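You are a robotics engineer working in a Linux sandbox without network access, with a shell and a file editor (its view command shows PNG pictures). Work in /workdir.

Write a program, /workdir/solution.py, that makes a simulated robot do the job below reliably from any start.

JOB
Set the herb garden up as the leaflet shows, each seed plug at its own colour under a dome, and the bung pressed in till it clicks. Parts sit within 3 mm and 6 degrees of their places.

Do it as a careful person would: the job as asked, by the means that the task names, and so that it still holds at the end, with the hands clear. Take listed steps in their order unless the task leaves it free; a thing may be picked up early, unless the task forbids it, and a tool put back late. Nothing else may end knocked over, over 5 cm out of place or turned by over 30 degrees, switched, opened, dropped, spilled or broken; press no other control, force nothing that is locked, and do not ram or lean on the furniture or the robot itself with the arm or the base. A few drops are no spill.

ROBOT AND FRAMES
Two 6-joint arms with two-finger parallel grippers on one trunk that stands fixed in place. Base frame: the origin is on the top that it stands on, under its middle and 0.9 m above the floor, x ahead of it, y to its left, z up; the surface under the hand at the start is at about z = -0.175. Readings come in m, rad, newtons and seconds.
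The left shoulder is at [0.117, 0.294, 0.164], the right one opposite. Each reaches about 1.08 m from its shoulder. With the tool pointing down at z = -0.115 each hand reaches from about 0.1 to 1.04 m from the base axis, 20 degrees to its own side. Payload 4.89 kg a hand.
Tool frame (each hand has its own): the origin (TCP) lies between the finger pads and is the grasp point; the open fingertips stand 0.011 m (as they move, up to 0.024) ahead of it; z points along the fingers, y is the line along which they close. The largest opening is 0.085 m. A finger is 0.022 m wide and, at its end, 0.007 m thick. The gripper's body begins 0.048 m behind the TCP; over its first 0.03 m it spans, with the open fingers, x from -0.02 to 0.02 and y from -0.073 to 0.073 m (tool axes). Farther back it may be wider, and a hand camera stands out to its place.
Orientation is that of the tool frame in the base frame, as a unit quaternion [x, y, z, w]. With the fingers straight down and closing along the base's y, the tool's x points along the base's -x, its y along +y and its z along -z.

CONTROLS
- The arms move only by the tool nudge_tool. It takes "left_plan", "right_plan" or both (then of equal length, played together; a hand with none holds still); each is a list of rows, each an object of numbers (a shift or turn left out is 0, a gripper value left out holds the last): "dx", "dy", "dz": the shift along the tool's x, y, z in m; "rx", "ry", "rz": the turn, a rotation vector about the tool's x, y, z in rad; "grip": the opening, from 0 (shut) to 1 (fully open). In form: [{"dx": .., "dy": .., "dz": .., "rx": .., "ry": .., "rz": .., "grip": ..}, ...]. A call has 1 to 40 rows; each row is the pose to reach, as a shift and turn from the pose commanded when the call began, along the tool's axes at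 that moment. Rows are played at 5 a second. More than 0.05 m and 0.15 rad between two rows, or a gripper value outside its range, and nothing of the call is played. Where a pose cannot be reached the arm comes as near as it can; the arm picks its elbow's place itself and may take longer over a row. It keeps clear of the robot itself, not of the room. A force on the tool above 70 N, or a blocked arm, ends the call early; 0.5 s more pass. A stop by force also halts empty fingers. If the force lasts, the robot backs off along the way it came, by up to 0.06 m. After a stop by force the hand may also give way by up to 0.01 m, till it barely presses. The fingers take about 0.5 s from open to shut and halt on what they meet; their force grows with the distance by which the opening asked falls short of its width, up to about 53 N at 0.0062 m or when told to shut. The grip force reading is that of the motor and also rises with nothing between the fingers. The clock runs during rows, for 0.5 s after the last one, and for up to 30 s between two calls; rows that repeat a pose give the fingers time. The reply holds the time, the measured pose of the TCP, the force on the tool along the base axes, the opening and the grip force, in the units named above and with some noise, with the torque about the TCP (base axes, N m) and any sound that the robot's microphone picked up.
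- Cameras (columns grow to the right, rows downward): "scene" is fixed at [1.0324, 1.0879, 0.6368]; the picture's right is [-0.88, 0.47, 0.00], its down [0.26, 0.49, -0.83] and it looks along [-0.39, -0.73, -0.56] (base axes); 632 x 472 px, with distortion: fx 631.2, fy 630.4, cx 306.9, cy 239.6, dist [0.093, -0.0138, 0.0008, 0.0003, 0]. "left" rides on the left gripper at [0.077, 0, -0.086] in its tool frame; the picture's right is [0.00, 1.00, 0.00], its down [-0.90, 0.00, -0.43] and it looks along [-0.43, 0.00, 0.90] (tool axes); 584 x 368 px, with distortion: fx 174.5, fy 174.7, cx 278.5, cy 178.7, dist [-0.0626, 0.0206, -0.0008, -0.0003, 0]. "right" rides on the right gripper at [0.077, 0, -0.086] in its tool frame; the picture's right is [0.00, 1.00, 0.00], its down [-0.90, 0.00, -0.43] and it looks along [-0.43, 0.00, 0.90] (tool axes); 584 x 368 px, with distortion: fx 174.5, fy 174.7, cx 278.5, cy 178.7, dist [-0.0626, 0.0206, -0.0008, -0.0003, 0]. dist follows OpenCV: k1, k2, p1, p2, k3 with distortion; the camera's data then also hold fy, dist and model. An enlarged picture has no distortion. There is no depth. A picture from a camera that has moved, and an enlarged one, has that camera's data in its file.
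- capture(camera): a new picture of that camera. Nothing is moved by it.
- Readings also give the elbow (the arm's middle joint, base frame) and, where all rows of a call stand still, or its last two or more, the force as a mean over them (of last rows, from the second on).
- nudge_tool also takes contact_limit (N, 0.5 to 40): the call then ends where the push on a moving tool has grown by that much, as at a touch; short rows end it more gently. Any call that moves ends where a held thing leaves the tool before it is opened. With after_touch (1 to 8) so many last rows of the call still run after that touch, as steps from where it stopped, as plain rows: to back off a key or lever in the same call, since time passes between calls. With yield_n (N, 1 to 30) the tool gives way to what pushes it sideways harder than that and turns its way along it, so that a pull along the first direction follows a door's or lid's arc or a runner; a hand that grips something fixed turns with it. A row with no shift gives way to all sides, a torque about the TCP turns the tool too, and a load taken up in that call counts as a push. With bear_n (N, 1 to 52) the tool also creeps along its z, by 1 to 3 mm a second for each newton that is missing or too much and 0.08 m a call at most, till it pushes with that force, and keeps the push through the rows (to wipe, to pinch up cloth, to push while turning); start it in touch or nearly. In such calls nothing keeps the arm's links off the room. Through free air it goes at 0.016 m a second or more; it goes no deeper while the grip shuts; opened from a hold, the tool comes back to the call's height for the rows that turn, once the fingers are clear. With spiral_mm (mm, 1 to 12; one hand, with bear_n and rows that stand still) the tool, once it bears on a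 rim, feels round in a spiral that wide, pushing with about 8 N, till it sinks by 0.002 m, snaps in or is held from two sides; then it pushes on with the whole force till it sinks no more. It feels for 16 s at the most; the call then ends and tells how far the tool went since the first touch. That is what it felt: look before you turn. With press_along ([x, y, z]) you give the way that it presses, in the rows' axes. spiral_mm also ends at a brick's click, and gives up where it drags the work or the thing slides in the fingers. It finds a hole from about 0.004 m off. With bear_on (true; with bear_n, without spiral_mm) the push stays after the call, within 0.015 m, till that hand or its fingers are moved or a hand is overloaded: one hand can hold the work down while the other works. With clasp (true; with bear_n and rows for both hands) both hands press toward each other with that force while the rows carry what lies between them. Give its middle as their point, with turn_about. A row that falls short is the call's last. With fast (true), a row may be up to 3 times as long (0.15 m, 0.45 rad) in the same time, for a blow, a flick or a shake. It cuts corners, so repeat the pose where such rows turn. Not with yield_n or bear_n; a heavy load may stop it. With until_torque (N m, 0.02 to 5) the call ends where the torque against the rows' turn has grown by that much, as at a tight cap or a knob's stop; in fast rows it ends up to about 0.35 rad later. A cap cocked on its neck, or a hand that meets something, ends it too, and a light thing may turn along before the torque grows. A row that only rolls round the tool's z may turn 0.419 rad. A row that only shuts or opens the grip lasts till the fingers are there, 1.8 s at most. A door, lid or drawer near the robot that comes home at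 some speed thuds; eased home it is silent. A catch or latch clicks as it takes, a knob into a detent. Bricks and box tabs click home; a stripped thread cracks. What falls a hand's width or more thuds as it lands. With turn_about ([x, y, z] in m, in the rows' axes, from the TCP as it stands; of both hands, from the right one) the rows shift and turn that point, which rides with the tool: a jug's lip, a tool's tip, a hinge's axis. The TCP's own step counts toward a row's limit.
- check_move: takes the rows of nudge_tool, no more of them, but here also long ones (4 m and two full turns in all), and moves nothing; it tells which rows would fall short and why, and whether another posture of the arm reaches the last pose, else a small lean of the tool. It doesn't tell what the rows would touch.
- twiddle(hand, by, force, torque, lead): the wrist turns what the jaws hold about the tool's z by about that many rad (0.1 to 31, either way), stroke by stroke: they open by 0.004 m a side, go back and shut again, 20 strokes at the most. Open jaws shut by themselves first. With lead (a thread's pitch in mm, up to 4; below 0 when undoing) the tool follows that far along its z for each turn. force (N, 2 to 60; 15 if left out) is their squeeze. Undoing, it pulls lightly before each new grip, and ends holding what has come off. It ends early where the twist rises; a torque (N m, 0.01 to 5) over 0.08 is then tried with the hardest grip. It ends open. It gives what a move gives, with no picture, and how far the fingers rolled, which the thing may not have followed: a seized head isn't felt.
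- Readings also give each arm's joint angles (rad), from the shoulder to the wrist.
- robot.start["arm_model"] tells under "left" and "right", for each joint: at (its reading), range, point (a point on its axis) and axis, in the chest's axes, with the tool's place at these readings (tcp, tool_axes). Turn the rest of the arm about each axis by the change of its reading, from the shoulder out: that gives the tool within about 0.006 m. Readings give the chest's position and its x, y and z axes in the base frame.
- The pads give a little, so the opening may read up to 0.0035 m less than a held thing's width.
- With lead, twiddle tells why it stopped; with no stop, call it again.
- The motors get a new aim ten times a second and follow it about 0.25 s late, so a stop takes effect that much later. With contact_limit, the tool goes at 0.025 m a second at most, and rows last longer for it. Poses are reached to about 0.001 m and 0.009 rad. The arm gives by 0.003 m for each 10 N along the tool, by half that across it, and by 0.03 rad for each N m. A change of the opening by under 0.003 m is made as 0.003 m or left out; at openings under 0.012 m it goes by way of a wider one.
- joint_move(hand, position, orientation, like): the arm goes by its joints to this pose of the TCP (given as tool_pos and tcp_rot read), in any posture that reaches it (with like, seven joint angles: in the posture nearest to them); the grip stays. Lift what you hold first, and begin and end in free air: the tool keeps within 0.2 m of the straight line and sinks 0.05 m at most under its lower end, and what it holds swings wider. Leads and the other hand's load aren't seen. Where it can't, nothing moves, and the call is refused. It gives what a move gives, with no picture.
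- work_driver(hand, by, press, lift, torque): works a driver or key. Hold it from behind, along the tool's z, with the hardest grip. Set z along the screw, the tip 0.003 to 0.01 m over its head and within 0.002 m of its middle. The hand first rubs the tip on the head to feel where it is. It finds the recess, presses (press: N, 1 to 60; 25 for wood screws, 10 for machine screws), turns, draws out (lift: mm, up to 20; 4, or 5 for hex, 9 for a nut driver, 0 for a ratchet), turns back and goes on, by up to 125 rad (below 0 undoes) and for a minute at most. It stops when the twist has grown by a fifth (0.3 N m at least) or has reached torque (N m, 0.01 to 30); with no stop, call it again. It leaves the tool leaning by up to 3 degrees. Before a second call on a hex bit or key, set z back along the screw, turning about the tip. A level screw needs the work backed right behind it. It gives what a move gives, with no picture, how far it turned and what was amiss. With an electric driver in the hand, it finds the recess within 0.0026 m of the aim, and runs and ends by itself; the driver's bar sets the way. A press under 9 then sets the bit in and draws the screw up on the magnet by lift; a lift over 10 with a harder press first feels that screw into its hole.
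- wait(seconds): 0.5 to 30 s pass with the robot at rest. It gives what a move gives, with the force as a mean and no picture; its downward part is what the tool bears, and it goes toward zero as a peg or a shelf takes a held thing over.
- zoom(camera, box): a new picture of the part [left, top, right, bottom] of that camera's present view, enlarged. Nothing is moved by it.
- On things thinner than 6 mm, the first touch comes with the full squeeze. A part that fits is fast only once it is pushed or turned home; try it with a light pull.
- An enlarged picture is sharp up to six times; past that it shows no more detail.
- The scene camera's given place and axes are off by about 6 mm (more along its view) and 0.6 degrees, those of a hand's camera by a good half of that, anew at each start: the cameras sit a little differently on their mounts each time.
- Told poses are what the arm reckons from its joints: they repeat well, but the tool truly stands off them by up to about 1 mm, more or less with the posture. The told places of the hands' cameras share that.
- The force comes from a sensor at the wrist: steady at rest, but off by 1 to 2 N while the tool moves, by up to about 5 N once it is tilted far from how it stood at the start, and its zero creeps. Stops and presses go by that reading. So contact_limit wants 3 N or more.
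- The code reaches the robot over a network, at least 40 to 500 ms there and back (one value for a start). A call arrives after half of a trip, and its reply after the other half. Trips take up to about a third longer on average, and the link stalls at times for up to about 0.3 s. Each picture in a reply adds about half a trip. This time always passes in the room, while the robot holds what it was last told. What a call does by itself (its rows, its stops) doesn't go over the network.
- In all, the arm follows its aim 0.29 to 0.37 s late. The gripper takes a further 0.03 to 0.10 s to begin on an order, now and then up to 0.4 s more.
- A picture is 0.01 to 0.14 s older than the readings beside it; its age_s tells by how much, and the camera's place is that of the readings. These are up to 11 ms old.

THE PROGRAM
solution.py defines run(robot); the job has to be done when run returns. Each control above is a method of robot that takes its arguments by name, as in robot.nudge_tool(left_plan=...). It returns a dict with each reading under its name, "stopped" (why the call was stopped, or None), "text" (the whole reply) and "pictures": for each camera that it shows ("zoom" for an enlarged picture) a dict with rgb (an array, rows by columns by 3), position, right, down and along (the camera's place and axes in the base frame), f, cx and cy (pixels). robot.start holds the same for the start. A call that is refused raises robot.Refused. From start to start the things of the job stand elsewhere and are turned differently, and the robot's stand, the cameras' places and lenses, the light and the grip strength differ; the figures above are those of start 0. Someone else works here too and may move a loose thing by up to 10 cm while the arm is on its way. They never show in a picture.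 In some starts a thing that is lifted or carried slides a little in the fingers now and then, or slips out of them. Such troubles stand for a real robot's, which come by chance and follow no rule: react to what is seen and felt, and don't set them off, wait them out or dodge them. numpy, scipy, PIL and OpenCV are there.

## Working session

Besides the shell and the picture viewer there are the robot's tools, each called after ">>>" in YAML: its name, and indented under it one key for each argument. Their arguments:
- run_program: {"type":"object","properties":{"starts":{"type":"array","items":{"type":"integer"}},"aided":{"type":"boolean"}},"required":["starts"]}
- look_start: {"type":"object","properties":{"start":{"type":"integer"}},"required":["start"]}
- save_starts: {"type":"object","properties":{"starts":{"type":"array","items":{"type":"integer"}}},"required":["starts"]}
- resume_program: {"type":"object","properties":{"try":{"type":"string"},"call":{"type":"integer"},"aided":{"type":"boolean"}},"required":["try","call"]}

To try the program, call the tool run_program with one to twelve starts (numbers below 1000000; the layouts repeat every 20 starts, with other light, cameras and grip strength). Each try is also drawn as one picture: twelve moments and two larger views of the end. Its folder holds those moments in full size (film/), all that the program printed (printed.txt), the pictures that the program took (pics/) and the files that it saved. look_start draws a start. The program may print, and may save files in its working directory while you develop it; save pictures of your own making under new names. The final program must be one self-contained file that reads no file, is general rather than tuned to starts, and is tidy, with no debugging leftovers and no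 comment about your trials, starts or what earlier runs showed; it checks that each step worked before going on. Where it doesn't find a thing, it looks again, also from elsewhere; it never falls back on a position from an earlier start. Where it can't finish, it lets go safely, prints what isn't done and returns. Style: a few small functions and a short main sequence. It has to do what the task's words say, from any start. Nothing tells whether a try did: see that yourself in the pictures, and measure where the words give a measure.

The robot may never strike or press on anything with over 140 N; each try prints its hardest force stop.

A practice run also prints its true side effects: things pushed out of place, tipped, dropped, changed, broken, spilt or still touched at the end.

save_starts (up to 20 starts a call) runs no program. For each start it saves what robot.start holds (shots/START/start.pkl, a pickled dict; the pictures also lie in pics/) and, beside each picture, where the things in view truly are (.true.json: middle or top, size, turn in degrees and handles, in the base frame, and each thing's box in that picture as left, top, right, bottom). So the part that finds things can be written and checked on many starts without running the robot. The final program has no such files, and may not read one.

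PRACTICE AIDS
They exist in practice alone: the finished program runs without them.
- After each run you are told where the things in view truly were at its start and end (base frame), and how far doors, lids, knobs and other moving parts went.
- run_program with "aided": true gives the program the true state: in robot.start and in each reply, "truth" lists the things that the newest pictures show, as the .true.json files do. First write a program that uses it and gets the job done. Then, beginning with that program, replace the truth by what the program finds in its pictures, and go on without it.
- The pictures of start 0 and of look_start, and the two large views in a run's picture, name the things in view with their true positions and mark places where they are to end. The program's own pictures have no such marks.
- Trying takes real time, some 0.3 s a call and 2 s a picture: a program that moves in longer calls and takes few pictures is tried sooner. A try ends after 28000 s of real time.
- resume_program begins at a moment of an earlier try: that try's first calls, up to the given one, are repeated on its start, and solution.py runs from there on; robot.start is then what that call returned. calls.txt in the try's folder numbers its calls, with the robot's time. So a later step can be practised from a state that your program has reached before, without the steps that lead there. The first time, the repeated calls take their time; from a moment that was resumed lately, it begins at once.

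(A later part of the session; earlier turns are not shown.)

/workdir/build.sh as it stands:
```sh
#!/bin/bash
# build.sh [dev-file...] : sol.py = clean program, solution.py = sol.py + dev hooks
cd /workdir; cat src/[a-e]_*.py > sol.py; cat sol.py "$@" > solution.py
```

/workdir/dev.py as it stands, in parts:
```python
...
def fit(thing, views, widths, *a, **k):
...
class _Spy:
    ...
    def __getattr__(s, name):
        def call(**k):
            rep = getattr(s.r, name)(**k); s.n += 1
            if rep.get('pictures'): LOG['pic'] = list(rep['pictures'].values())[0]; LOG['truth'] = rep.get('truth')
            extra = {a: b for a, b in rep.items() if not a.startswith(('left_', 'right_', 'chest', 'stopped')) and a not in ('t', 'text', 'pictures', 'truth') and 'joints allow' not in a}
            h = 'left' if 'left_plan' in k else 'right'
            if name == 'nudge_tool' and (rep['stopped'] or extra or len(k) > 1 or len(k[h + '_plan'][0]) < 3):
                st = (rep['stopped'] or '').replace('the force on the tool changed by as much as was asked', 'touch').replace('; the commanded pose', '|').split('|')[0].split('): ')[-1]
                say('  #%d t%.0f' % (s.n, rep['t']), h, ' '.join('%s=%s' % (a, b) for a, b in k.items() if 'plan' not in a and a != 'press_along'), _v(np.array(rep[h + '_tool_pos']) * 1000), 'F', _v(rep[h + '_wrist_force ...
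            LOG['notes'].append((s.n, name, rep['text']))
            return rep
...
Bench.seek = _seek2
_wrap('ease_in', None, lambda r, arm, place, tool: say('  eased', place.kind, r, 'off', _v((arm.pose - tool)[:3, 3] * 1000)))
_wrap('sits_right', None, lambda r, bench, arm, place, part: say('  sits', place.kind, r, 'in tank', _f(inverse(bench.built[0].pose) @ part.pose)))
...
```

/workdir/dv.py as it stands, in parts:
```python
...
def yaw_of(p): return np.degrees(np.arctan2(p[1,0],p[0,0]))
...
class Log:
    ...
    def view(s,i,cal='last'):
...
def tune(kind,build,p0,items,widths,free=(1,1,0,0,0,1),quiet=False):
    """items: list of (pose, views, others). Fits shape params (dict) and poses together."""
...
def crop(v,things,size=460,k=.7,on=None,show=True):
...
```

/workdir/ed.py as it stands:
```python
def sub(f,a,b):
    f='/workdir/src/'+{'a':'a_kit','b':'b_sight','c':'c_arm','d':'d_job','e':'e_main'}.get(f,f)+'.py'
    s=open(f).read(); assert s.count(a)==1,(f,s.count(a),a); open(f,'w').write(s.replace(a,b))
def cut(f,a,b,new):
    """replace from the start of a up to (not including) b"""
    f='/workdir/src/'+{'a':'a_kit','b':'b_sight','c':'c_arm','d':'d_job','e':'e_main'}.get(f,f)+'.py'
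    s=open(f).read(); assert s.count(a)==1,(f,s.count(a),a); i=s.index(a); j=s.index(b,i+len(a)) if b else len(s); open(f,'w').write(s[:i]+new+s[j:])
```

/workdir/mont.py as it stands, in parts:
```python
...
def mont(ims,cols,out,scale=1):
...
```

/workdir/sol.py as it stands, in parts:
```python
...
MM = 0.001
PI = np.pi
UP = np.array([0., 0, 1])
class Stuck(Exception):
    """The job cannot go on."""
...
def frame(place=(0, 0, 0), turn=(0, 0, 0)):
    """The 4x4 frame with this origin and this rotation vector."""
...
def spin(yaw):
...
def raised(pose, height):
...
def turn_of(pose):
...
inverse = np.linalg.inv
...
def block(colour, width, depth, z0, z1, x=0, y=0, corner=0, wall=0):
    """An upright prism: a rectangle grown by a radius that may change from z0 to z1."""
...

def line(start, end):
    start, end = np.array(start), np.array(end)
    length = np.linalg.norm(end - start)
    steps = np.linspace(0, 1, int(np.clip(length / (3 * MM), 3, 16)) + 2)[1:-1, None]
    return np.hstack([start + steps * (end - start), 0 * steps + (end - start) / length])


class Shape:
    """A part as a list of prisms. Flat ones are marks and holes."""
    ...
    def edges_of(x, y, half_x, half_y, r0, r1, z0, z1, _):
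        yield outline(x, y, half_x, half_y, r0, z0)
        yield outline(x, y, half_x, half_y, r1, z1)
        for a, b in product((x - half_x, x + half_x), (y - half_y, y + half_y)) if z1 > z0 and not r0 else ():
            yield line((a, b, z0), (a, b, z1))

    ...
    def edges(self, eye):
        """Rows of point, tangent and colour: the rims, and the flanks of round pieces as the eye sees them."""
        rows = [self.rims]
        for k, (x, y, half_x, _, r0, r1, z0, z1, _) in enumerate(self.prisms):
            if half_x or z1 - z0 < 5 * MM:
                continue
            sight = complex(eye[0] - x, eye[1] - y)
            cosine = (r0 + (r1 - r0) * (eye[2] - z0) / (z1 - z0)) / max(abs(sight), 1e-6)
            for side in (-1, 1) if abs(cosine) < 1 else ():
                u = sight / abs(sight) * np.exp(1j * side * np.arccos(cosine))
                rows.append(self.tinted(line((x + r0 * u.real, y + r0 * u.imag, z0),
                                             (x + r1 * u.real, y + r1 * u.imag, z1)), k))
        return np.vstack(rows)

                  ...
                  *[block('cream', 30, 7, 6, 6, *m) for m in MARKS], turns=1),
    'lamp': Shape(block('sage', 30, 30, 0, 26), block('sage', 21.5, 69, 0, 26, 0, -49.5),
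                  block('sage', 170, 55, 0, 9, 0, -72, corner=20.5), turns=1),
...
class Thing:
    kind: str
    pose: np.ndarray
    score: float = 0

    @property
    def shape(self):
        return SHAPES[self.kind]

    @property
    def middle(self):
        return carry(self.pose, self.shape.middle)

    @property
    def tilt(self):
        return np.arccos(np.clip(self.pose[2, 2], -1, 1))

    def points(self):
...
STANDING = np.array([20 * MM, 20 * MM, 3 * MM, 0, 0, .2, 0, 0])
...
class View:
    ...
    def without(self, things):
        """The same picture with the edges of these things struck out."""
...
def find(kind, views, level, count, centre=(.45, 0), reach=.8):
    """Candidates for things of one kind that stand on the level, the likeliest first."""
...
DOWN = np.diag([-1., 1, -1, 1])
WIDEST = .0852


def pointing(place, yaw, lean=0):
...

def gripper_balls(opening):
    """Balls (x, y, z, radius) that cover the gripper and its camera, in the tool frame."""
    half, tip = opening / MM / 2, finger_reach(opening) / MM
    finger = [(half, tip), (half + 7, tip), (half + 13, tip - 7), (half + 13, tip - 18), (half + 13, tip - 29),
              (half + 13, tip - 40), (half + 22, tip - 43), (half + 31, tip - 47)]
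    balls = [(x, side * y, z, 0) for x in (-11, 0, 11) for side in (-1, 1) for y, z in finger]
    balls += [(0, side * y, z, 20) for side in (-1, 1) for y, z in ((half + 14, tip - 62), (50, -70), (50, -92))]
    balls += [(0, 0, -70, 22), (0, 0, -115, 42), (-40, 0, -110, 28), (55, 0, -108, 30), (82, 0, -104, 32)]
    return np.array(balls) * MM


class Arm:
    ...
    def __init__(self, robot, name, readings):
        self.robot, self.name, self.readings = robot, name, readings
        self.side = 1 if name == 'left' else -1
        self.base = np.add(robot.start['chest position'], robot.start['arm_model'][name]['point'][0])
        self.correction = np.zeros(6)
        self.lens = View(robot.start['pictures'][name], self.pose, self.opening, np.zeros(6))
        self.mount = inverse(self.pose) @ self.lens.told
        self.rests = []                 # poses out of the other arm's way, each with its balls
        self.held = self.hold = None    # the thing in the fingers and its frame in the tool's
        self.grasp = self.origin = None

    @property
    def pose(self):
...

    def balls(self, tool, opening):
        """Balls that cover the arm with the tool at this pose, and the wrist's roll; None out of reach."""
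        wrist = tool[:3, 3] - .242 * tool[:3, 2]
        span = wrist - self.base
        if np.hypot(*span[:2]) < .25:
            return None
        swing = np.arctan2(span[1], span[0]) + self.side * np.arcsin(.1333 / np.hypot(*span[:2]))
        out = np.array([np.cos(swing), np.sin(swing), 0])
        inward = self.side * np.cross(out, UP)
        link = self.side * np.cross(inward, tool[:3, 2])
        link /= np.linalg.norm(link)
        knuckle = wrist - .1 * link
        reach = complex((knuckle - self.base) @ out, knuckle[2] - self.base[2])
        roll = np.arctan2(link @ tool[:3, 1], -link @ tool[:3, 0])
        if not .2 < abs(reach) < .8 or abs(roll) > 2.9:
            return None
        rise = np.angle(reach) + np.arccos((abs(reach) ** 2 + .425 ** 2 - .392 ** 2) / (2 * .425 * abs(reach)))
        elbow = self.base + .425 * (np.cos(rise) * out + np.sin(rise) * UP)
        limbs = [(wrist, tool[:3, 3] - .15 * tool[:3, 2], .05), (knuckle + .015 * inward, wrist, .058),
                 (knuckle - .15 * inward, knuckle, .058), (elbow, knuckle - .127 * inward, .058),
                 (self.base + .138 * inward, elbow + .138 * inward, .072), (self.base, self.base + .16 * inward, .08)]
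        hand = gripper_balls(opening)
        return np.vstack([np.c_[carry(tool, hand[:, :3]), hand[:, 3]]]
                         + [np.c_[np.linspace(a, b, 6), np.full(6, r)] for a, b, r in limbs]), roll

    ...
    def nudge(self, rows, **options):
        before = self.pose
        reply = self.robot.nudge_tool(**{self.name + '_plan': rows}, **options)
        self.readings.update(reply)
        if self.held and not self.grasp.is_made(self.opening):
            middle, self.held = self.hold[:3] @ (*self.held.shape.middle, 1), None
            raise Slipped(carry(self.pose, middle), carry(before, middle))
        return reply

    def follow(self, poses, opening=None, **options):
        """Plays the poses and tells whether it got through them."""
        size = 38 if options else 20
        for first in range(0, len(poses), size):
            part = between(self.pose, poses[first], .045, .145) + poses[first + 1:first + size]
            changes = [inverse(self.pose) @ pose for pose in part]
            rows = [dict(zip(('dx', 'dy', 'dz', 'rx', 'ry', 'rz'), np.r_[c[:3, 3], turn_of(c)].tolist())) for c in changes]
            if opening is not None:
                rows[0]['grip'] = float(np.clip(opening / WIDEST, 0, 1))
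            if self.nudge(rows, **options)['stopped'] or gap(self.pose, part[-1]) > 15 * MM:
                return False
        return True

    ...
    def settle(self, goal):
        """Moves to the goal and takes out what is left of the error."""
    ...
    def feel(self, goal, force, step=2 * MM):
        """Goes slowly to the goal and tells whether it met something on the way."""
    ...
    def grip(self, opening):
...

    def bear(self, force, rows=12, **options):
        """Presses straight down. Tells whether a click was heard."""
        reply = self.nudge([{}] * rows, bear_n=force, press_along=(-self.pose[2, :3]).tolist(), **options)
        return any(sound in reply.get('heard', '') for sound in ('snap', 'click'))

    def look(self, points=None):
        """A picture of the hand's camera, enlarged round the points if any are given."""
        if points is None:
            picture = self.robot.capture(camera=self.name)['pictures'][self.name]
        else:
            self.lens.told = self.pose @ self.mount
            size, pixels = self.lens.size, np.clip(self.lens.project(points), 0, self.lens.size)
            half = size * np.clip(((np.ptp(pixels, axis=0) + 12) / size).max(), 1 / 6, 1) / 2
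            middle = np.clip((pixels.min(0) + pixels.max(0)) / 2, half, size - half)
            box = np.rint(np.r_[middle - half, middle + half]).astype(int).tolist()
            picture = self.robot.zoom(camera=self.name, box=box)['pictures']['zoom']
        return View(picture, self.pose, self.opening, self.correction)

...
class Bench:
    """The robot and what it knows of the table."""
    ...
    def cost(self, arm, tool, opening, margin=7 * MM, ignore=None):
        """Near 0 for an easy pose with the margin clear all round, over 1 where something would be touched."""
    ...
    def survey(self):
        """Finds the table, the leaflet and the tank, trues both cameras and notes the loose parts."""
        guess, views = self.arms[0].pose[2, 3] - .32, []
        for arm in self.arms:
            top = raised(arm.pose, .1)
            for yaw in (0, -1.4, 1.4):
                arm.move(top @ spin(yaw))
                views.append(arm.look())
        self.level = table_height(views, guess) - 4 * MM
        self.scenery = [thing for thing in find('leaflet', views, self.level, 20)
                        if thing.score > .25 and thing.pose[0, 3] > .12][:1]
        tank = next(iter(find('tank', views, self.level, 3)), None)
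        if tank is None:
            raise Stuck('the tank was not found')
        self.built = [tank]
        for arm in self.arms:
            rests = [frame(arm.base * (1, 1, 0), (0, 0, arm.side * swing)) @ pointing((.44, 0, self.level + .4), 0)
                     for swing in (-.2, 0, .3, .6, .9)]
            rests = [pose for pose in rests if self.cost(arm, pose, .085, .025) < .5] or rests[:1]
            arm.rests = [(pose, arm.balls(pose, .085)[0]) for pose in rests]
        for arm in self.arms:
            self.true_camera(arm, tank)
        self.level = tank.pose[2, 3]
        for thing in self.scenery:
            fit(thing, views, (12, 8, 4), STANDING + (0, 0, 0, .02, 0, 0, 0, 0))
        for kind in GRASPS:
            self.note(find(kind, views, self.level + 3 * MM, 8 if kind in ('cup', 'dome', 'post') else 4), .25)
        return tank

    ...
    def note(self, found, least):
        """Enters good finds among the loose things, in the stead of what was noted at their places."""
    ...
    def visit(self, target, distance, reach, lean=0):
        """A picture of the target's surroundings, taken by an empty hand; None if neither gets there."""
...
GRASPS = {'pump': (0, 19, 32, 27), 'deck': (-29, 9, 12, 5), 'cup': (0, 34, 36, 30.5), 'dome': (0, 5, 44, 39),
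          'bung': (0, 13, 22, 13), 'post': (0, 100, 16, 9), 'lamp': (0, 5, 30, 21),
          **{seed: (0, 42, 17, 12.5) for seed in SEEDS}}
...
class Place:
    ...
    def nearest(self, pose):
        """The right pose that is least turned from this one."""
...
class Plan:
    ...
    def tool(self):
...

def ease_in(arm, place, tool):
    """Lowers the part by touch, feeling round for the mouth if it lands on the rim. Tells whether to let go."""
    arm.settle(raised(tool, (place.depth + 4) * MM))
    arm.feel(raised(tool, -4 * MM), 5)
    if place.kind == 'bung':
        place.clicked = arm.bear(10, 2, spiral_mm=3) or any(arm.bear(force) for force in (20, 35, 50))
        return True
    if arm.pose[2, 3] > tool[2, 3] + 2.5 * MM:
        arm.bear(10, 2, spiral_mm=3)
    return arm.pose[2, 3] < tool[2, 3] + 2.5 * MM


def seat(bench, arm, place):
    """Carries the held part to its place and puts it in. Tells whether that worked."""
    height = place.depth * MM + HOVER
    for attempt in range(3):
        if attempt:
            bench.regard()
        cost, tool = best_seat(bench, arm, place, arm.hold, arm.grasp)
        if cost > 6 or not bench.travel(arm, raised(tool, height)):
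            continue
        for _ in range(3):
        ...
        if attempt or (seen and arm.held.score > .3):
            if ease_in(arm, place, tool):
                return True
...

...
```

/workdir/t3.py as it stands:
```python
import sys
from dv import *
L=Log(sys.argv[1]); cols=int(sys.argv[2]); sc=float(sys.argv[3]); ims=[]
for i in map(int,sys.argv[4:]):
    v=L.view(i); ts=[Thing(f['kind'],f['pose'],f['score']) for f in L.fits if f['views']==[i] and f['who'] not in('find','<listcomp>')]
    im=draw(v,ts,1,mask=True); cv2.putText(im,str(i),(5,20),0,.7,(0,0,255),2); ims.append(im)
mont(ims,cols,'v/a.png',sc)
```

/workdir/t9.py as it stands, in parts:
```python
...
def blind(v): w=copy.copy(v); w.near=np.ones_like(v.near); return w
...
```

View /workdir/v/a.png

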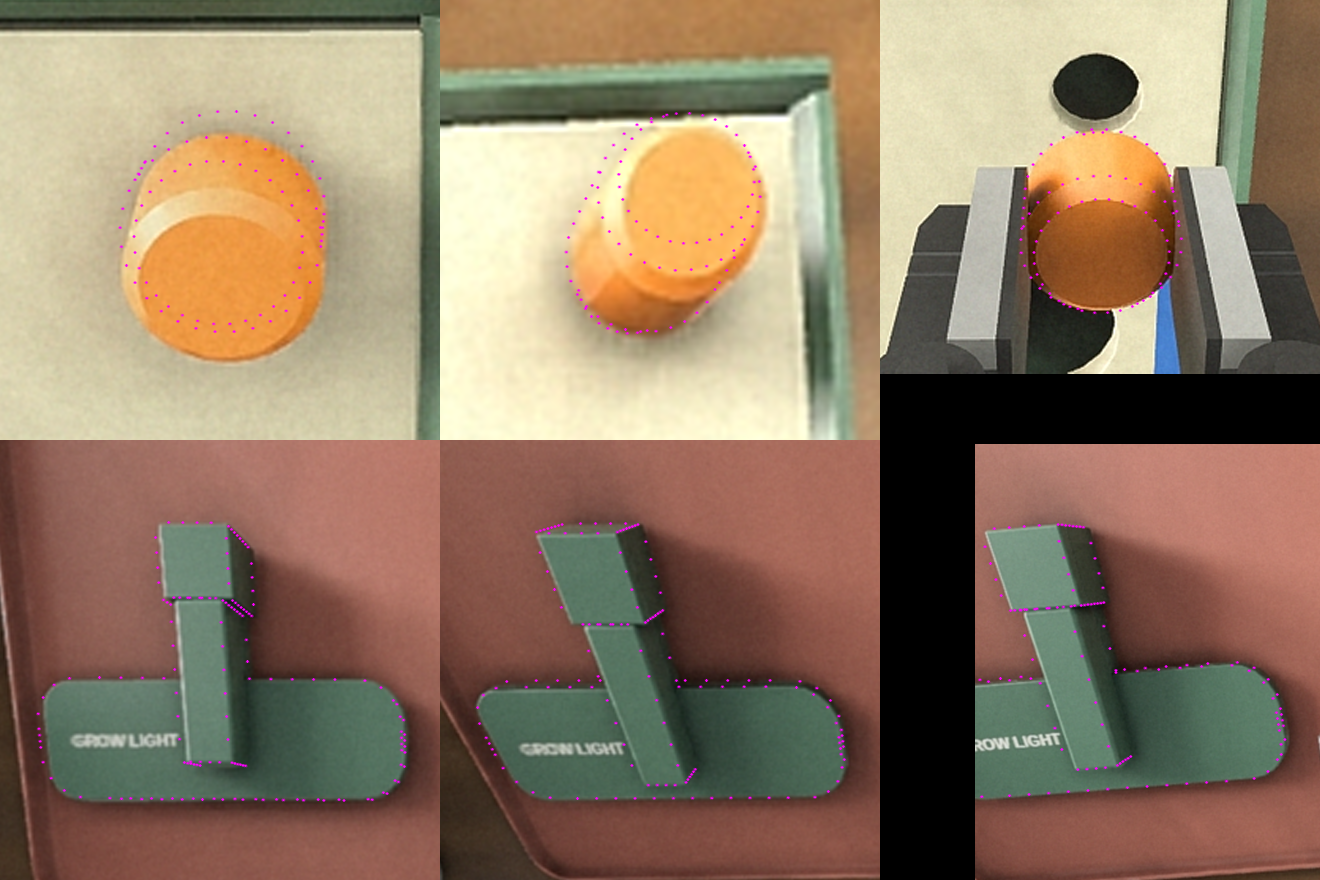

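```bash
cd /workdir && python3 - <<'E'
from ed import *
sub('a','''def line(start, end):
    start, end = np.array(start), np.array(end)
    length = np.linalg.norm(end - start)
    steps = np.linspace(0, 1, int(np.clip(length / (3 * MM), 3, 16)) + 2)[1:-1, None]''','''def line(start, end, pitch):
    start, end = np.array(start), np.array(end)
    length = np.linalg.norm(end - start)
    steps = np.linspace(0, 1, int(np.clip(length / pitch, 3, 16)) + 2)[1:-1, None]''')
sub('a',"yield line((a, b, z0), (a, b, z1))","yield line((a, b, z0), (a, b, z1), 8 * MM)")
sub('a',"(x + r1 * u.real, y + r1 * u.imag, z1)), k))","(x + r1 * u.real, y + r1 * u.imag, z1), 3 * MM), k))")
sub('c','''WIDEST = .0852
''','''WIDEST = .0852
GIVE = np.array([.15, .15, .3]) * MM     # of a hand that points down, for each newton
''')
sub('c','''def gripper_balls(''','''def row(change):
    return dict(zip(('dx', 'dy', 'dz', 'rx', 'ry', 'rz'), np.r_[change[:3, 3], turn_of(change)].tolist()))


def gripper_balls(''')
sub('c','''            changes = [inverse(self.pose) @ pose for pose in part]
            rows = [dict(zip(('dx', 'dy', 'dz', 'rx', 'ry', 'rz'), np.r_[c[:3, 3], turn_of(c)].tolist())) for c in changes]
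''','''            rows = [row(inverse(self.pose) @ pose) for pose in part]
''')
sub('c','''        self.readings.update(reply)
''','''        self.readings.update(reply)
        self.clicked |= any(sound in reply.get('heard', '') for sound in ('snap', 'click'))
''')
sub('c','''        self.grasp = self.origin = None
''','''        self.grasp = self.origin = None
        self.clicked = False
''')
sub('c','''    def balls(self''','''    @property
    def force(self):
        return np.array(self.readings[self.name + '_wrist_force'])

    def balls(self''')
cut('c','    def bear(','    def look(','''    def wiggle(self):
        """Feels round for the mouth of the hole on whose rim the held part stands."""
        self.nudge([{}] * 2, bear_n=10, spiral_mm=3, press_along=(-self.pose[2, :3]).tolist())

    def press(self):
        """Presses down ever harder until there is a click, and keeps the tool from wandering under the load."""
        spot, zero = self.pose[:3, 3], self.force

        def push(newtons):
            shift = GIVE * (self.force - zero - newtons * UP) + (spot - self.pose[:3, 3]) * (1, 1, 0)
            self.nudge([row(frame(shift @ self.pose[:3, :3]))] * 2)

        for newtons in range(7, 57, 7):
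            if not self.clicked:
                push(newtons)
        push(0)
        push(0)

''')
cut('e','def ease_in(','def seat(','''def press_home(bench, arm, place, tool):
    """Presses the bung till it clicks. A new grip, a quarter turn round, sets straight one that has gone askew."""
    home = place.nearest(tool @ arm.hold)
    across = min((home @ spin(turn) @ inverse(arm.hold) for turn in (PI / 2, -PI / 2)),
                 key=lambda pose: bench.cost(arm, pose, arm.grasp.open, ignore=place.host.thing))
    arm.press()
    for pose in (across, tool, across):
        if arm.clicked:
            return
        part, arm.held = arm.held, None
        arm.grip(arm.grasp.open)
        arm.settle(raised(pose, 5 * MM))
        arm.held = part
        arm.grip(arm.grasp.shut)
        arm.press()
    if not arm.clicked:
        raise Stuck('the bung would not click')


def ease_in(bench, arm, place, tool):
    """Lowers the part by touch, feeling round for the mouth if it lands on the rim. Tells whether it went home."""
    arm.clicked = False
    arm.settle(raised(tool, (place.depth + 4) * MM))
    arm.feel(raised(tool, -4 * MM), 5)
    if place.kind == 'bung':
        press_home(bench, arm, place, tool)
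    elif arm.pose[2, 3] > tool[2, 3] + 2.5 * MM:
        arm.wiggle()
    return place.kind == 'bung' or arm.pose[2, 3] < tool[2, 3] + 2.5 * MM


''')
sub('e',"if ease_in(arm, place, tool):","if ease_in(bench, arm, place, tool):")
E
sed -i "s/lambda r, arm, place, tool: say('  eased'/lambda r, b, arm, place, tool: say('  eased'/; s/len(k\[h + '_plan'\]\[0\]) < 3)/len(k[h + '_plan'][0]) < 3 or len(k[h + '_plan']) == 2)/" dev.py
./build.sh; cat > t12.py <<'E'
from t9 import *
its=[]
for run,idx,p in (('012_start0',(38,39,31),(.520,-.292)),('012_start4',(38,39,32),(.501,-.277))):
    L=Log(run); vs=[blind(L.view(i)) for i in idx]; t=fit(Thing('lamp',frame((*p,-.1712),(0,0,PI/2))),vs,(8,4,2,1),STANDING*(1,1,0,1,1,1,1,1)); print(t.score); its.append((t.pose,vs))
b=lambda p:Shape(block('sage',p.a,p.a,0,p.h),block('sage',p.b,p.c-15,0,p.h2,0,-(p.c+15)/2),block('sage',p.d,p.e,0,p.h3,0,p.y,corner=p.r),turns=1)
r=tune('lamp',b,dict(a=30,h=26,b=21.5,c=84,h2=26,d=170,e=55,h3=9,y=-72,r=20.5),its,(3,2,1.5,1,1,.6)); print([t.score for t in r])
for run in ('013_start7','013_start2','012_start0','012_start4','010_start3','010_start5'):
    L=Log(run); vs=[L.view(i) for i in range(6)]
    print(run,[(round(t.score,2),(t.pose[:3,3]*1000).round().tolist(),round(yaw_of(t.pose))) for t in find('lamp',vs,-.1715,4)[:3]])
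mont([crop(v,[t],330,.6) for t,(p,vs) in zip(r,its) for v in vs[:2]],4,'v/a.png',1)
E
python3 t12.py
```

```text
0.7657777404780578
0.7846308836982027
lamp {'a': 30.05, 'h': 25.93, 'b': 21.48, 'c': 84.03, 'h2': 25.05, 'd': 170.16, 'e': 54.68, 'h3': 9.01, 'y': -72.15, 'r': 20.23} med res 0.04
[np.float64(0.7689698415653625), np.float64(0.7846107202951014)]
013_start7 [(np.float64(0.27), [507.0, -397.0, -172.0], 90), (np.float64(0.22), [600.0, -141.0, -169.0], -171), (np.float64(0.15), [525.0, -15.0, -171.0], 13)]
013_start2 [(np.float64(0.28), [504.0, -320.0, -173.0], 91), (np.float64(0.25), [524.0, -2.0, -169.0], 96), (np.float64(0.22), [544.0, 72.0, -171.0], 81)]
012_start0 [(np.float64(0.37), [520.0, -293.0, -173.0], 90), (np.float64(0.27), [617.0, 7.0, -169.0], -116), (np.float64(0.2), [490.0, 75.0, -170.0], 60)]
012_start4 [(np.float64(0.39), [500.0, -277.0, -173.0], 89), (np.float64(0.28), [556.0, 35.0, -173.0], 165), (np.float64(0.18), [602.0, 180.0, -171.0], -21)]
010_start3 [(np.float64(0.43), [504.0, -274.0, -171.0], 88), (np.float64(0.15), [566.0, 86.0, -168.0], 8), (np.float64(0.15), [642.0, 58.0, -170.0], -8)]
010_start5 [(np.float64(0.34), [504.0, -351.0, -173.0], 92), (np.float64(0.19), [649.0, -123.0, -169.0], -173), (np.float64(0.19), [652.0, -30.0, -172.0], -14)]
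```

```bash
cd /workdir && python3 - <<'E'
from ed import *
sub('a',"block('sage', 21.5, 69, 0, 26, 0, -49.5)","block('sage', 21.5, 69, 0, 25, 0, -49.5)")
sub('d',"""        for kind in GRASPS:
            self.note(find(kind, views""","""        views = [view.without([tank]) for view in views]
        for kind in GRASPS:
            self.note(find(kind, views""")
sub('d',"8 if kind in ('cup', 'dome', 'post') else 4), .25)","8 if kind in ('cup', 'dome', 'post') else 4), .22)")
E
cat > short.py <<'E'

_steps = steps
def steps(bench):
    for place in _steps(bench):
        if place.kind in ('deck', 'bung', 'post', 'lamp'): yield place
    for lean in (.6, -.6): bench.visit(bench.built[-1].middle - .05 * UP, .35, .13, lean)
def _cand(self, kind):
    return [t for t in self.loose if t.kind == kind]
Bench.candidates = _cand
_ease = ease_in
def ease_in(bench, arm, place, tool):
    return _ease(bench, arm, place, tool) or place.kind == 'lamp'
_sits = sits_right
def sits_right(bench, arm, place, part):
    return _sits(bench, arm, place, part) or place.kind == 'lamp'
E
./build.sh dev.py short.py && python3 -c "import solution"
```

```text
(no output)
```

>>> run_program:
  starts: [2,7]
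  aided: true

```text
start 2: the program ran to its end; ended at 345 s after 148 calls; force stops 0; side effects: none; picture: runs/014_start2/film.png
truly, at the start (base frame, m): herb garden tank middle [0.583, 0.003, -0.14], turned 94.0 degrees; little water pump middle [0.622, -0.181, -0.149], turned 91.0 degrees; planting deck middle [0.422, -0.285, -0.158], turned 91.0 degrees; black net cup middle [0.404, 0.209, -0.15], turned 90.0 degrees; basil seed plug middle [0.478, 0.337, -0.144], turned 90.0 degrees; clear sprouting dome middle [0.404, 0.401, -0.154], turned 90.0 degrees; black net cup middle [0.404, 0.337, -0.15], turned 90.0 degrees; chive seed plug middle [0.784, 0.289, -0.148], turned 100.0 degrees; clear sprouting dome middle [0.478, 0.209, -0.154], turned 90.0 degrees; black net cup middle [0.478, 0.273, -0.15], turned 90.0 degrees; dill seed plug middle [0.404, 0.273, -0.144], turned 90.0 degrees; clear sprouting dome middle [0.552, 0.337, -0.154], turned 90.0 degrees; black net cup middle [0.478, 0.401, -0.15], turned 90.0 degrees; mint seed plug middle [0.552, 0.273, -0.144], turned 90.0 degrees; clear sprouting dome middle [0.626, 0.209, -0.154], turned 90.0 degrees; black net cup middle [0.552, 0.209, -0.15], turned 90.0 degrees
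truly, at the end (base frame, m): herb garden tank middle [0.583, 0.003, -0.14], turned 94.0 degrees; little water pump middle [0.622, -0.181, -0.149], turned 91.0 degrees; planting deck middle [0.599, 0.003, -0.1], turned 94.0 degrees; black net cup middle [0.404, 0.209, -0.15], turned 90.0 degrees; basil seed plug middle [0.478, 0.337, -0.144], turned 90.0 degrees; clear sprouting dome middle [0.404, 0.401, -0.154], turned 90.0 degrees; black net cup middle [0.404, 0.337, -0.15], turned 90.0 degrees; chive seed plug middle [0.784, 0.289, -0.148], turned 100.0 degrees; clear sprouting dome middle [0.478, 0.209, -0.154], turned 90.0 degrees; black net cup middle [0.478, 0.273, -0.15], turned 90.0 degrees; dill seed plug middle [0.404, 0.273, -0.144], turned 90.0 degrees; clear sprouting dome middle [0.552, 0.337, -0.154], turned 90.0 degrees; black net cup middle [0.478, 0.401, -0.15], turned 90.0 degrees; mint seed plug middle [0.552, 0.273, -0.144], turned 90.0 degrees; clear sprouting dome middle [0.626, 0.209, -0.154], turned 90.0 degrees; black net cup middle [0.552, 0.209, -0.15], turned 90.0 degrees
real 520 s cpu 81 s

start 7: the program ran to its end; ended at 356 s after 135 calls; force stops 0; side effects: none; picture: runs/014_start7/film.png
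truly, at the start (base frame, m): herb garden tank middle [0.591, -0.074, -0.14], turned -179.0 degrees; little water pump middle [0.626, -0.259, -0.149], turned 91.0 degrees; planting deck middle [0.425, -0.362, -0.158], turned 91.0 degrees; black net cup middle [0.404, 0.159, -0.15], turned 90.0 degrees; basil seed plug middle [0.478, 0.287, -0.144], turned 90.0 degrees; clear sprouting dome middle [0.404, 0.351, -0.154], turned 90.0 degrees; black net cup middle [0.404, 0.287, -0.15], turned 90.0 degrees; chive seed plug middle [0.786, 0.233, -0.148], turned -89.0 degrees; clear sprouting dome middle [0.478, 0.159, -0.154], turned 90.0 degrees; black net cup middle [0.478, 0.223, -0.15], turned 90.0 degrees; dill seed plug middle [0.404, 0.223, -0.144], turned 90.0 degrees; clear sprouting dome middle [0.552, 0.287, -0.154], turned 90.0 degrees; black net cup middle [0.478, 0.351, -0.15], turned 90.0 degrees; mint seed plug middle [0.552, 0.223, -0.144], turned 90.0 degrees; clear sprouting dome middle [0.626, 0.159, -0.154], turned 90.0 degrees; black net cup middle [0.552, 0.159, -0.15], turned 90.0 degrees
truly, at the end (base frame, m): herb garden tank middle [0.591, -0.074, -0.14], turned -179.0 degrees; little water pump middle [0.626, -0.259, -0.149], turned 91.0 degrees; planting deck middle [0.59, -0.058, -0.1], turned -179.0 degrees; black net cup middle [0.404, 0.159, -0.15], turned 90.0 degrees; basil seed plug middle [0.478, 0.287, -0.144], turned 90.0 degrees; clear sprouting dome middle [0.404, 0.351, -0.154], turned 90.0 degrees; black net cup middle [0.404, 0.287, -0.15], turned 90.0 degrees; chive seed plug middle [0.786, 0.233, -0.148], turned -89.0 degrees; clear sprouting dome middle [0.478, 0.159, -0.154], turned 90.0 degrees; black net cup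 middle [0.478, 0.223, -0.15], turned 90.0 degrees; dill seed plug middle [0.404, 0.223, -0.144], turned 90.0 degrees; clear sprouting dome middle [0.552, 0.287, -0.154], turned 90.0 degrees; black net cup middle [0.478, 0.351, -0.15], turned 90.0 degrees; mint seed plug middle [0.552, 0.223, -0.144], turned 90.0 degrees; clear sprouting dome middle [0.626, 0.159, -0.154], turned 90.0 degrees; black net cup middle [0.552, 0.159, -0.15], turned 90.0 degrees
real 574 s cpu 75 s
```

```bash
cd /workdir; sed -n '/== deck/,/== bung/p' runs/014_start2/dev.txt | cut -c1-200 | grep -E "SEEK|left the|sits"; for s in 2 7; do sed -n '/== bung/,$p' runs/014_start$s/dev.txt | cut -c1-170 | grep -v "fit track" ; echo ---; done; python3 t3.py 014_start2 3 0.8 $(python3 -c "
from dv import *
n=len(Log('014_start2').V); print(*range(n-6,n))")
```

```text
  #51 t156 right  [451.5 -284.4 -44.2] F [-0.3 0.0 0.0] open 5.3 0.0 the held thing left the tool 
  SEEK deck [422.3 -284.9 -65.1] [16, 17] True ('(424.8 -284.7 -171.2) y90 t0.0', np.float64(0.91))
  fit sits_right deck [20] (600.0 5.2 -113.0) y94 t0.1 s0.83 moved [-0.0 0.4 0.1] [0.1 -0.0 -0.2] 
  fit sits_right deck [20] (600.0 5.2 -113.1) y94 t0.0 s0.83 moved [-0.0 -0.1 0.0] [0.0 0.0 -0.2] 
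  sits deck True in tank (-0.0 0.0 62.0) y0 t0.0
== bung (100, -38, 0) cpu 77 call 76
  plan cost 0.16 right (690.2 -359.7 -171.0) y0 t0.0 tool [690.2 -359.7 -133.9] y-0 l0 of 2 
  fit inspect bung [22] (694.1 -361.3 -171.7) y0 t0.0 s0.77 moved [3.9 -1.6 -0.7] [0.0 0.0 0.0] 
  #84 t225 right contact_limit=4 [694.6 -362.1 -134.7] F [-0.4 -0.2 0.9] open 31.2 0.1  
  #85 t226 right  [694.2 -362.0 -134.8] F [-0.3 -0.4 0.8] open 22.0 48.8  
  fit measure bung [23] (630.0 108.3 -84.9) y94 t0.8 s0.60 moved [0.2 0.4 -3.2] [-0.0 -0.9 -0.0] 
  fit measure bung [24] (630.0 108.3 -82.9) y94 t0.1 s0.60 moved [-0.3 0.8 -0.8] [0.0 -0.2 -0.0] 
  #94 t242 right contact_limit=5 [630.3 108.4 -67.2] F [0.1 0.2 0.7] open 22.0 49.3 touch 
  #95 t243 right  [630.3 108.3 -67.2] F [-0.3 0.1 3.5] open 22.0 48.2  
  #96 t244 right  [630.5 108.5 -67.6] F [-2.2 -1.3 11.2] open 22.0 49.0  
  #97 t246 right  [630.5 108.5 -67.7] F [-2.5 -1.1 15.5] open 22.0 48.8  
  #98 t247 right  [630.4 108.5 -67.7] F [-3.4 -1.1 22.9] open 22.0 48.9  
  #99 t248 right  [630.0 108.5 -69.9] F [-3.9 -1.3 26.9] open 22.0 49.1  
  #100 t250 right  [630.3 109.1 -72.2] F [-3.3 0.1 30.0] open 22.0 49.2  !! {'heard': 'snap'}
  #101 t251 right  [629.4 107.5 -72.2] F [2.6 3.0 12.2] open 22.0 49.2  
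  #102 t252 right  [629.5 107.6 -72.3] F [0.4 1.1 6.9] open 22.0 49.6  
  eased bung True off [-0.7 -0.1 -0.1]
  #103 t254 right  [629.5 107.6 -72.3] F [0.0 0.2 1.2] open 31.2 0.0  
  fit sits_right bung [25] (629.4 107.4 -113.5) y94 t2.9 s0.75 moved [0.1 0.9 -0.4] [0.7 2.8 0.0] 
  fit sits_right bung [25] (629.4 107.9 -113.1) y94 t0.0 s0.67 moved [0.1 0.5 0.0] [0.0 0.0 0.0] 
  sits bung True in tank (101.6 -38.1 62.0) y-0 t0.0
== post (0, 83, 45) cpu 79 call 106
  plan cost 0.23 right (558.5 -183.2 -172.3) y0 t0.0 tool [558.5 -183.2 -47.9] y0 l0 of 1 
  fit inspect post [26] (560.8 -182.0 -171.9) y1 t0.0 s0.74 moved [2.4 1.1 0.4] [0.0 0.0 0.4] 
  #113 t274 right contact_limit=4 [561.4 -181.7 -47.1] F [-0.4 0.4 0.5] open 25.3 0.0  
  #114 t275 right  [561.4 -181.7 -47.0] F [-0.1 0.2 0.8] open 16.1 39.0  
  fit measure post [27] (515.6 -1.2 -79.5) y4 t0.8 s0.65 moved [0.1 0.4 0.5] [0.2 -0.0 -0.0] 
  #119 t287 right contact_limit=5 [518.2 -2.3 -6.0] F [-0.7 0.8 1.2] open 16.1 38.7 touch 
  eased post True off [0.3 0.8 -0.3]
  #120 t288 right  [518.2 -2.3 -6.0] F [-0.6 -0.1 0.8] open 24.9 0.1  
  fit sits_right post [28] (517.8 -2.4 -129.7) y4 t0.3 s0.72 moved [0.3 1.0 0.5] [-0.2 -0.2 -0.7] 
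  fit sits_right post [28] (517.5 -2.1 -130.1) y4 t0.0 s0.72 moved [-0.3 0.3 0.0] [0.0 0.0 -0.7] 
  sits post True in tank (1.4 82.9 45.0) y-91 t0.0
== lamp (0, 0, 123) cpu 80 call 123
  plan cost 0.03 right (506.2 -319.2 -171.7) y91 t0.0 tool [506.2 -319.2 -143.1] y1 l0 of 1 
  #125 t299 right  [531.0 -299.2 -51.4] F [0.2 0.0 0.5] open 38.7 0.1  
  fit inspect lamp [29] (506.7 -318.2 -171.2) y91 t0.0 s0.73 moved [0.5 1.1 0.5] [0.0 0.0 0.2] 
  #131 t310 right contact_limit=4 [507.1 -318.4 -143.0] F [-0.3 -0.1 1.0] open 38.7 0.1  
  #132 t311 right  [507.1 -318.4 -143.1] F [-0.5 -0.3 1.3] open 29.9 53.5  
  fit measure lamp [30] (517.4 -1.8 40.0) y3 t1.2 s0.37 moved [0.0 0.2 -0.1] [1.0 0.0 0.0] 
  fit measure post [30] (517.3 -2.3 -130.1) y3 t0.1 s0.67 moved [-0.1 -0.1 0.0] [0.1 0.0 -0.0] 
  #139 t327 right contact_limit=5 [517.4 -2.3 22.7] F [0.1 0.5 1.0] open 29.9 53.6 touch 
  eased lamp True off [-0.0 0.4 1.6]
  #140 t328 right  [517.4 -2.3 22.7] F [0.2 0.4 0.6] open 39.6 0.0  
  fit sits_right lamp [31] (517.8 -6.0 -5.5) y4 t1.5 s0.49 moved [0.5 -3.3 1.6] [1.3 0.2 0.1] 
  fit sits_right lamp [31] (517.8 -6.3 -7.1) y4 t0.1 s0.47 moved [-0.1 -0.3 0.0] [-0.0 0.0 0.3] 
  sits lamp True in tank (-2.5 82.8 168.0) y-90 t0.1
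---
== bung (100, -38, 0) cpu 72 call 66
  plan cost 0.11 right (734.4 -334.4 -172.0) y0 t0.0 tool [734.4 -334.4 -134.9] y-0 l0 of 1 
  fit inspect bung [19] (738.0 -335.7 -172.7) y0 t0.0 s0.78 moved [3.6 -1.3 -0.7] [0.0 0.0 0.0] 
  #73 t212 right contact_limit=4 [737.6 -335.5 -135.3] F [0.2 0.7 0.5] open 31.2 0.0  
  #74 t214 right  [737.5 -335.5 -135.4] F [0.2 0.7 0.6] open 22.0 52.8  
  fit measure bung [20] (490.8 -21.4 -82.0) y1 t1.9 s0.64 moved [0.6 -0.1 -1.1] [-0.1 -1.6 -0.0] 
  #81 t228 right contact_limit=5 [490.2 -20.5 -68.3] F [-0.1 0.5 -0.4] open 22.0 52.4 touch 
  #82 t230 right  [489.8 -21.0 -68.3] F [-1.0 -0.7 4.5] open 22.0 53.2  
  #83 t231 right  [490.0 -20.9 -68.4] F [-2.3 -1.0 9.9] open 22.0 52.1  
  #84 t232 right  [490.1 -20.6 -69.2] F [-3.6 -2.1 16.1] open 22.0 52.5  
  #85 t234 right  [490.1 -20.7 -70.0] F [-3.7 -2.6 22.9] open 22.0 52.3  
  #86 t235 right  [489.9 -20.8 -73.1] F [-3.2 -3.7 22.8] open 22.0 52.6  !! {'heard': 'snap'}
  #87 t237 right  [489.8 -20.9 -73.5] F [0.4 1.2 5.2] open 22.0 52.4  
  #88 t238 right  [489.5 -21.2 -73.5] F [0.7 1.3 2.8] open 22.0 52.5  
  eased bung True off [-0.0 -0.5 0.1]
  #89 t240 right  [489.5 -21.2 -73.5] F [-0.4 0.2 0.5] open 31.2 0.0  
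  fit sits_right bung [21] (489.7 -21.2 -112.3) y1 t1.0 s0.76 moved [0.5 0.1 -0.4] [-0.3 0.9 0.0] 
  fit sits_right bung [21] (489.8 -21.0 -112.0) y1 t0.0 s0.76 moved [0.2 0.1 0.0] [0.0 0.0 0.0] 
  sits bung True in tank (99.6 -38.0 62.0) y180 t0.0
== post (0, 83, 45) cpu 73 call 92
  plan cost 0.06 right (562.7 -261.0 -171.2) y1 t0.0 tool [562.7 -261.0 -46.7] y1 l0 of 2 
  fit inspect post [22] (563.6 -259.7 -170.8) y0 t0.0 s0.74 moved [0.9 1.2 0.4] [0.0 0.0 -0.5] 
  #99 t260 right contact_limit=4 [563.5 -260.0 -45.9] F [-0.3 0.4 0.7] open 25.2 0.0  
  #100 t263 right  [563.6 -259.9 -45.9] F [0.0 0.1 0.5] open 16.0 32.7  
  fit measure post [23] (592.2 -139.8 -77.5) y1 t0.5 s0.66 moved [0.6 0.4 0.8] [0.1 -0.3 -0.0] 
  #106 t276 right contact_limit=5 [591.7 -139.5 -4.8] F [-0.1 0.2 0.9] open 16.0 32.1 touch 
  eased post True off [0.2 0.5 0.1]
  #107 t278 right  [591.0 -140.0 -4.9] F [-0.1 0.4 0.4] open 24.8 0.1  
  fit sits_right post [24] (591.5 -140.3 -128.5) y1 t0.2 s0.74 moved [0.1 0.2 0.4] [-0.0 -0.1 -0.1] 
  fit sits_right post [24] (591.4 -140.2 -129.0) y1 t0.0 s0.73 moved [-0.1 0.0 0.0] [0.0 0.0 0.0] 
  sits post True in tank (-0.1 82.8 45.0) y-180 t0.0
== lamp (0, 0, 123) cpu 74 call 110
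  plan cost 0.30 right (506.7 -396.1 -170.3) y90 t0.0 tool [506.7 -396.1 -141.8] y0 l0 of 1 
  fit inspect lamp [25] (508.4 -395.4 -169.8) y91 t0.0 s0.69 moved [1.7 0.8 0.5] [0.0 0.0 0.5] 
  #117 t300 right contact_limit=4 [508.9 -395.7 -141.0] F [-0.9 1.0 -0.2] open 38.8 0.0  
  #118 t302 right  [508.7 -395.8 -141.1] F [-1.1 0.7 1.0] open 30.0 46.3  
  fit measure lamp [26] (591.3 -141.0 42.3) y1 t0.5 s0.44 moved [-0.0 -0.2 0.6] [-0.3 -0.0 -0.1] 
  fit measure post [26] (591.3 -140.3 -129.0) y1 t0.1 s0.80 moved [-0.0 0.0 0.0] [-0.1 -0.0 -0.0] 
  #125 t318 right contact_limit=5 [591.9 -140.5 25.4] F [-0.3 0.4 1.2] open 30.0 46.0 touch 
  #126 t335 right bear_n=10 spiral_mm=3 [592.1 -138.5 25.4] F [-0.1 -0.4 6.9] open 30.0 46.4  !! {'the right tool went since the first touch': [0.0001, 0.0021, 0.0001]}
  eased lamp False off [0.9 1.9 3.3]
  #127 t338 right  [592.3 -138.5 25.5] F [0.3 0.7 -0.3] open 39.6 0.0  
  fit sits_right lamp [27] (592.0 -144.3 -4.0) y1 t1.7 s0.52 moved [0.8 -4.1 2.0] [1.7 0.6 -0.1] 
  fit sits_right lamp [27] (592.0 -145.1 -6.0) y1 t0.1 s0.48 moved [0.0 -0.9 0.0] [0.0 -0.0 0.1] 
  sits lamp True in tank (-0.6 87.5 168.0) y-180 t0.1
---
```

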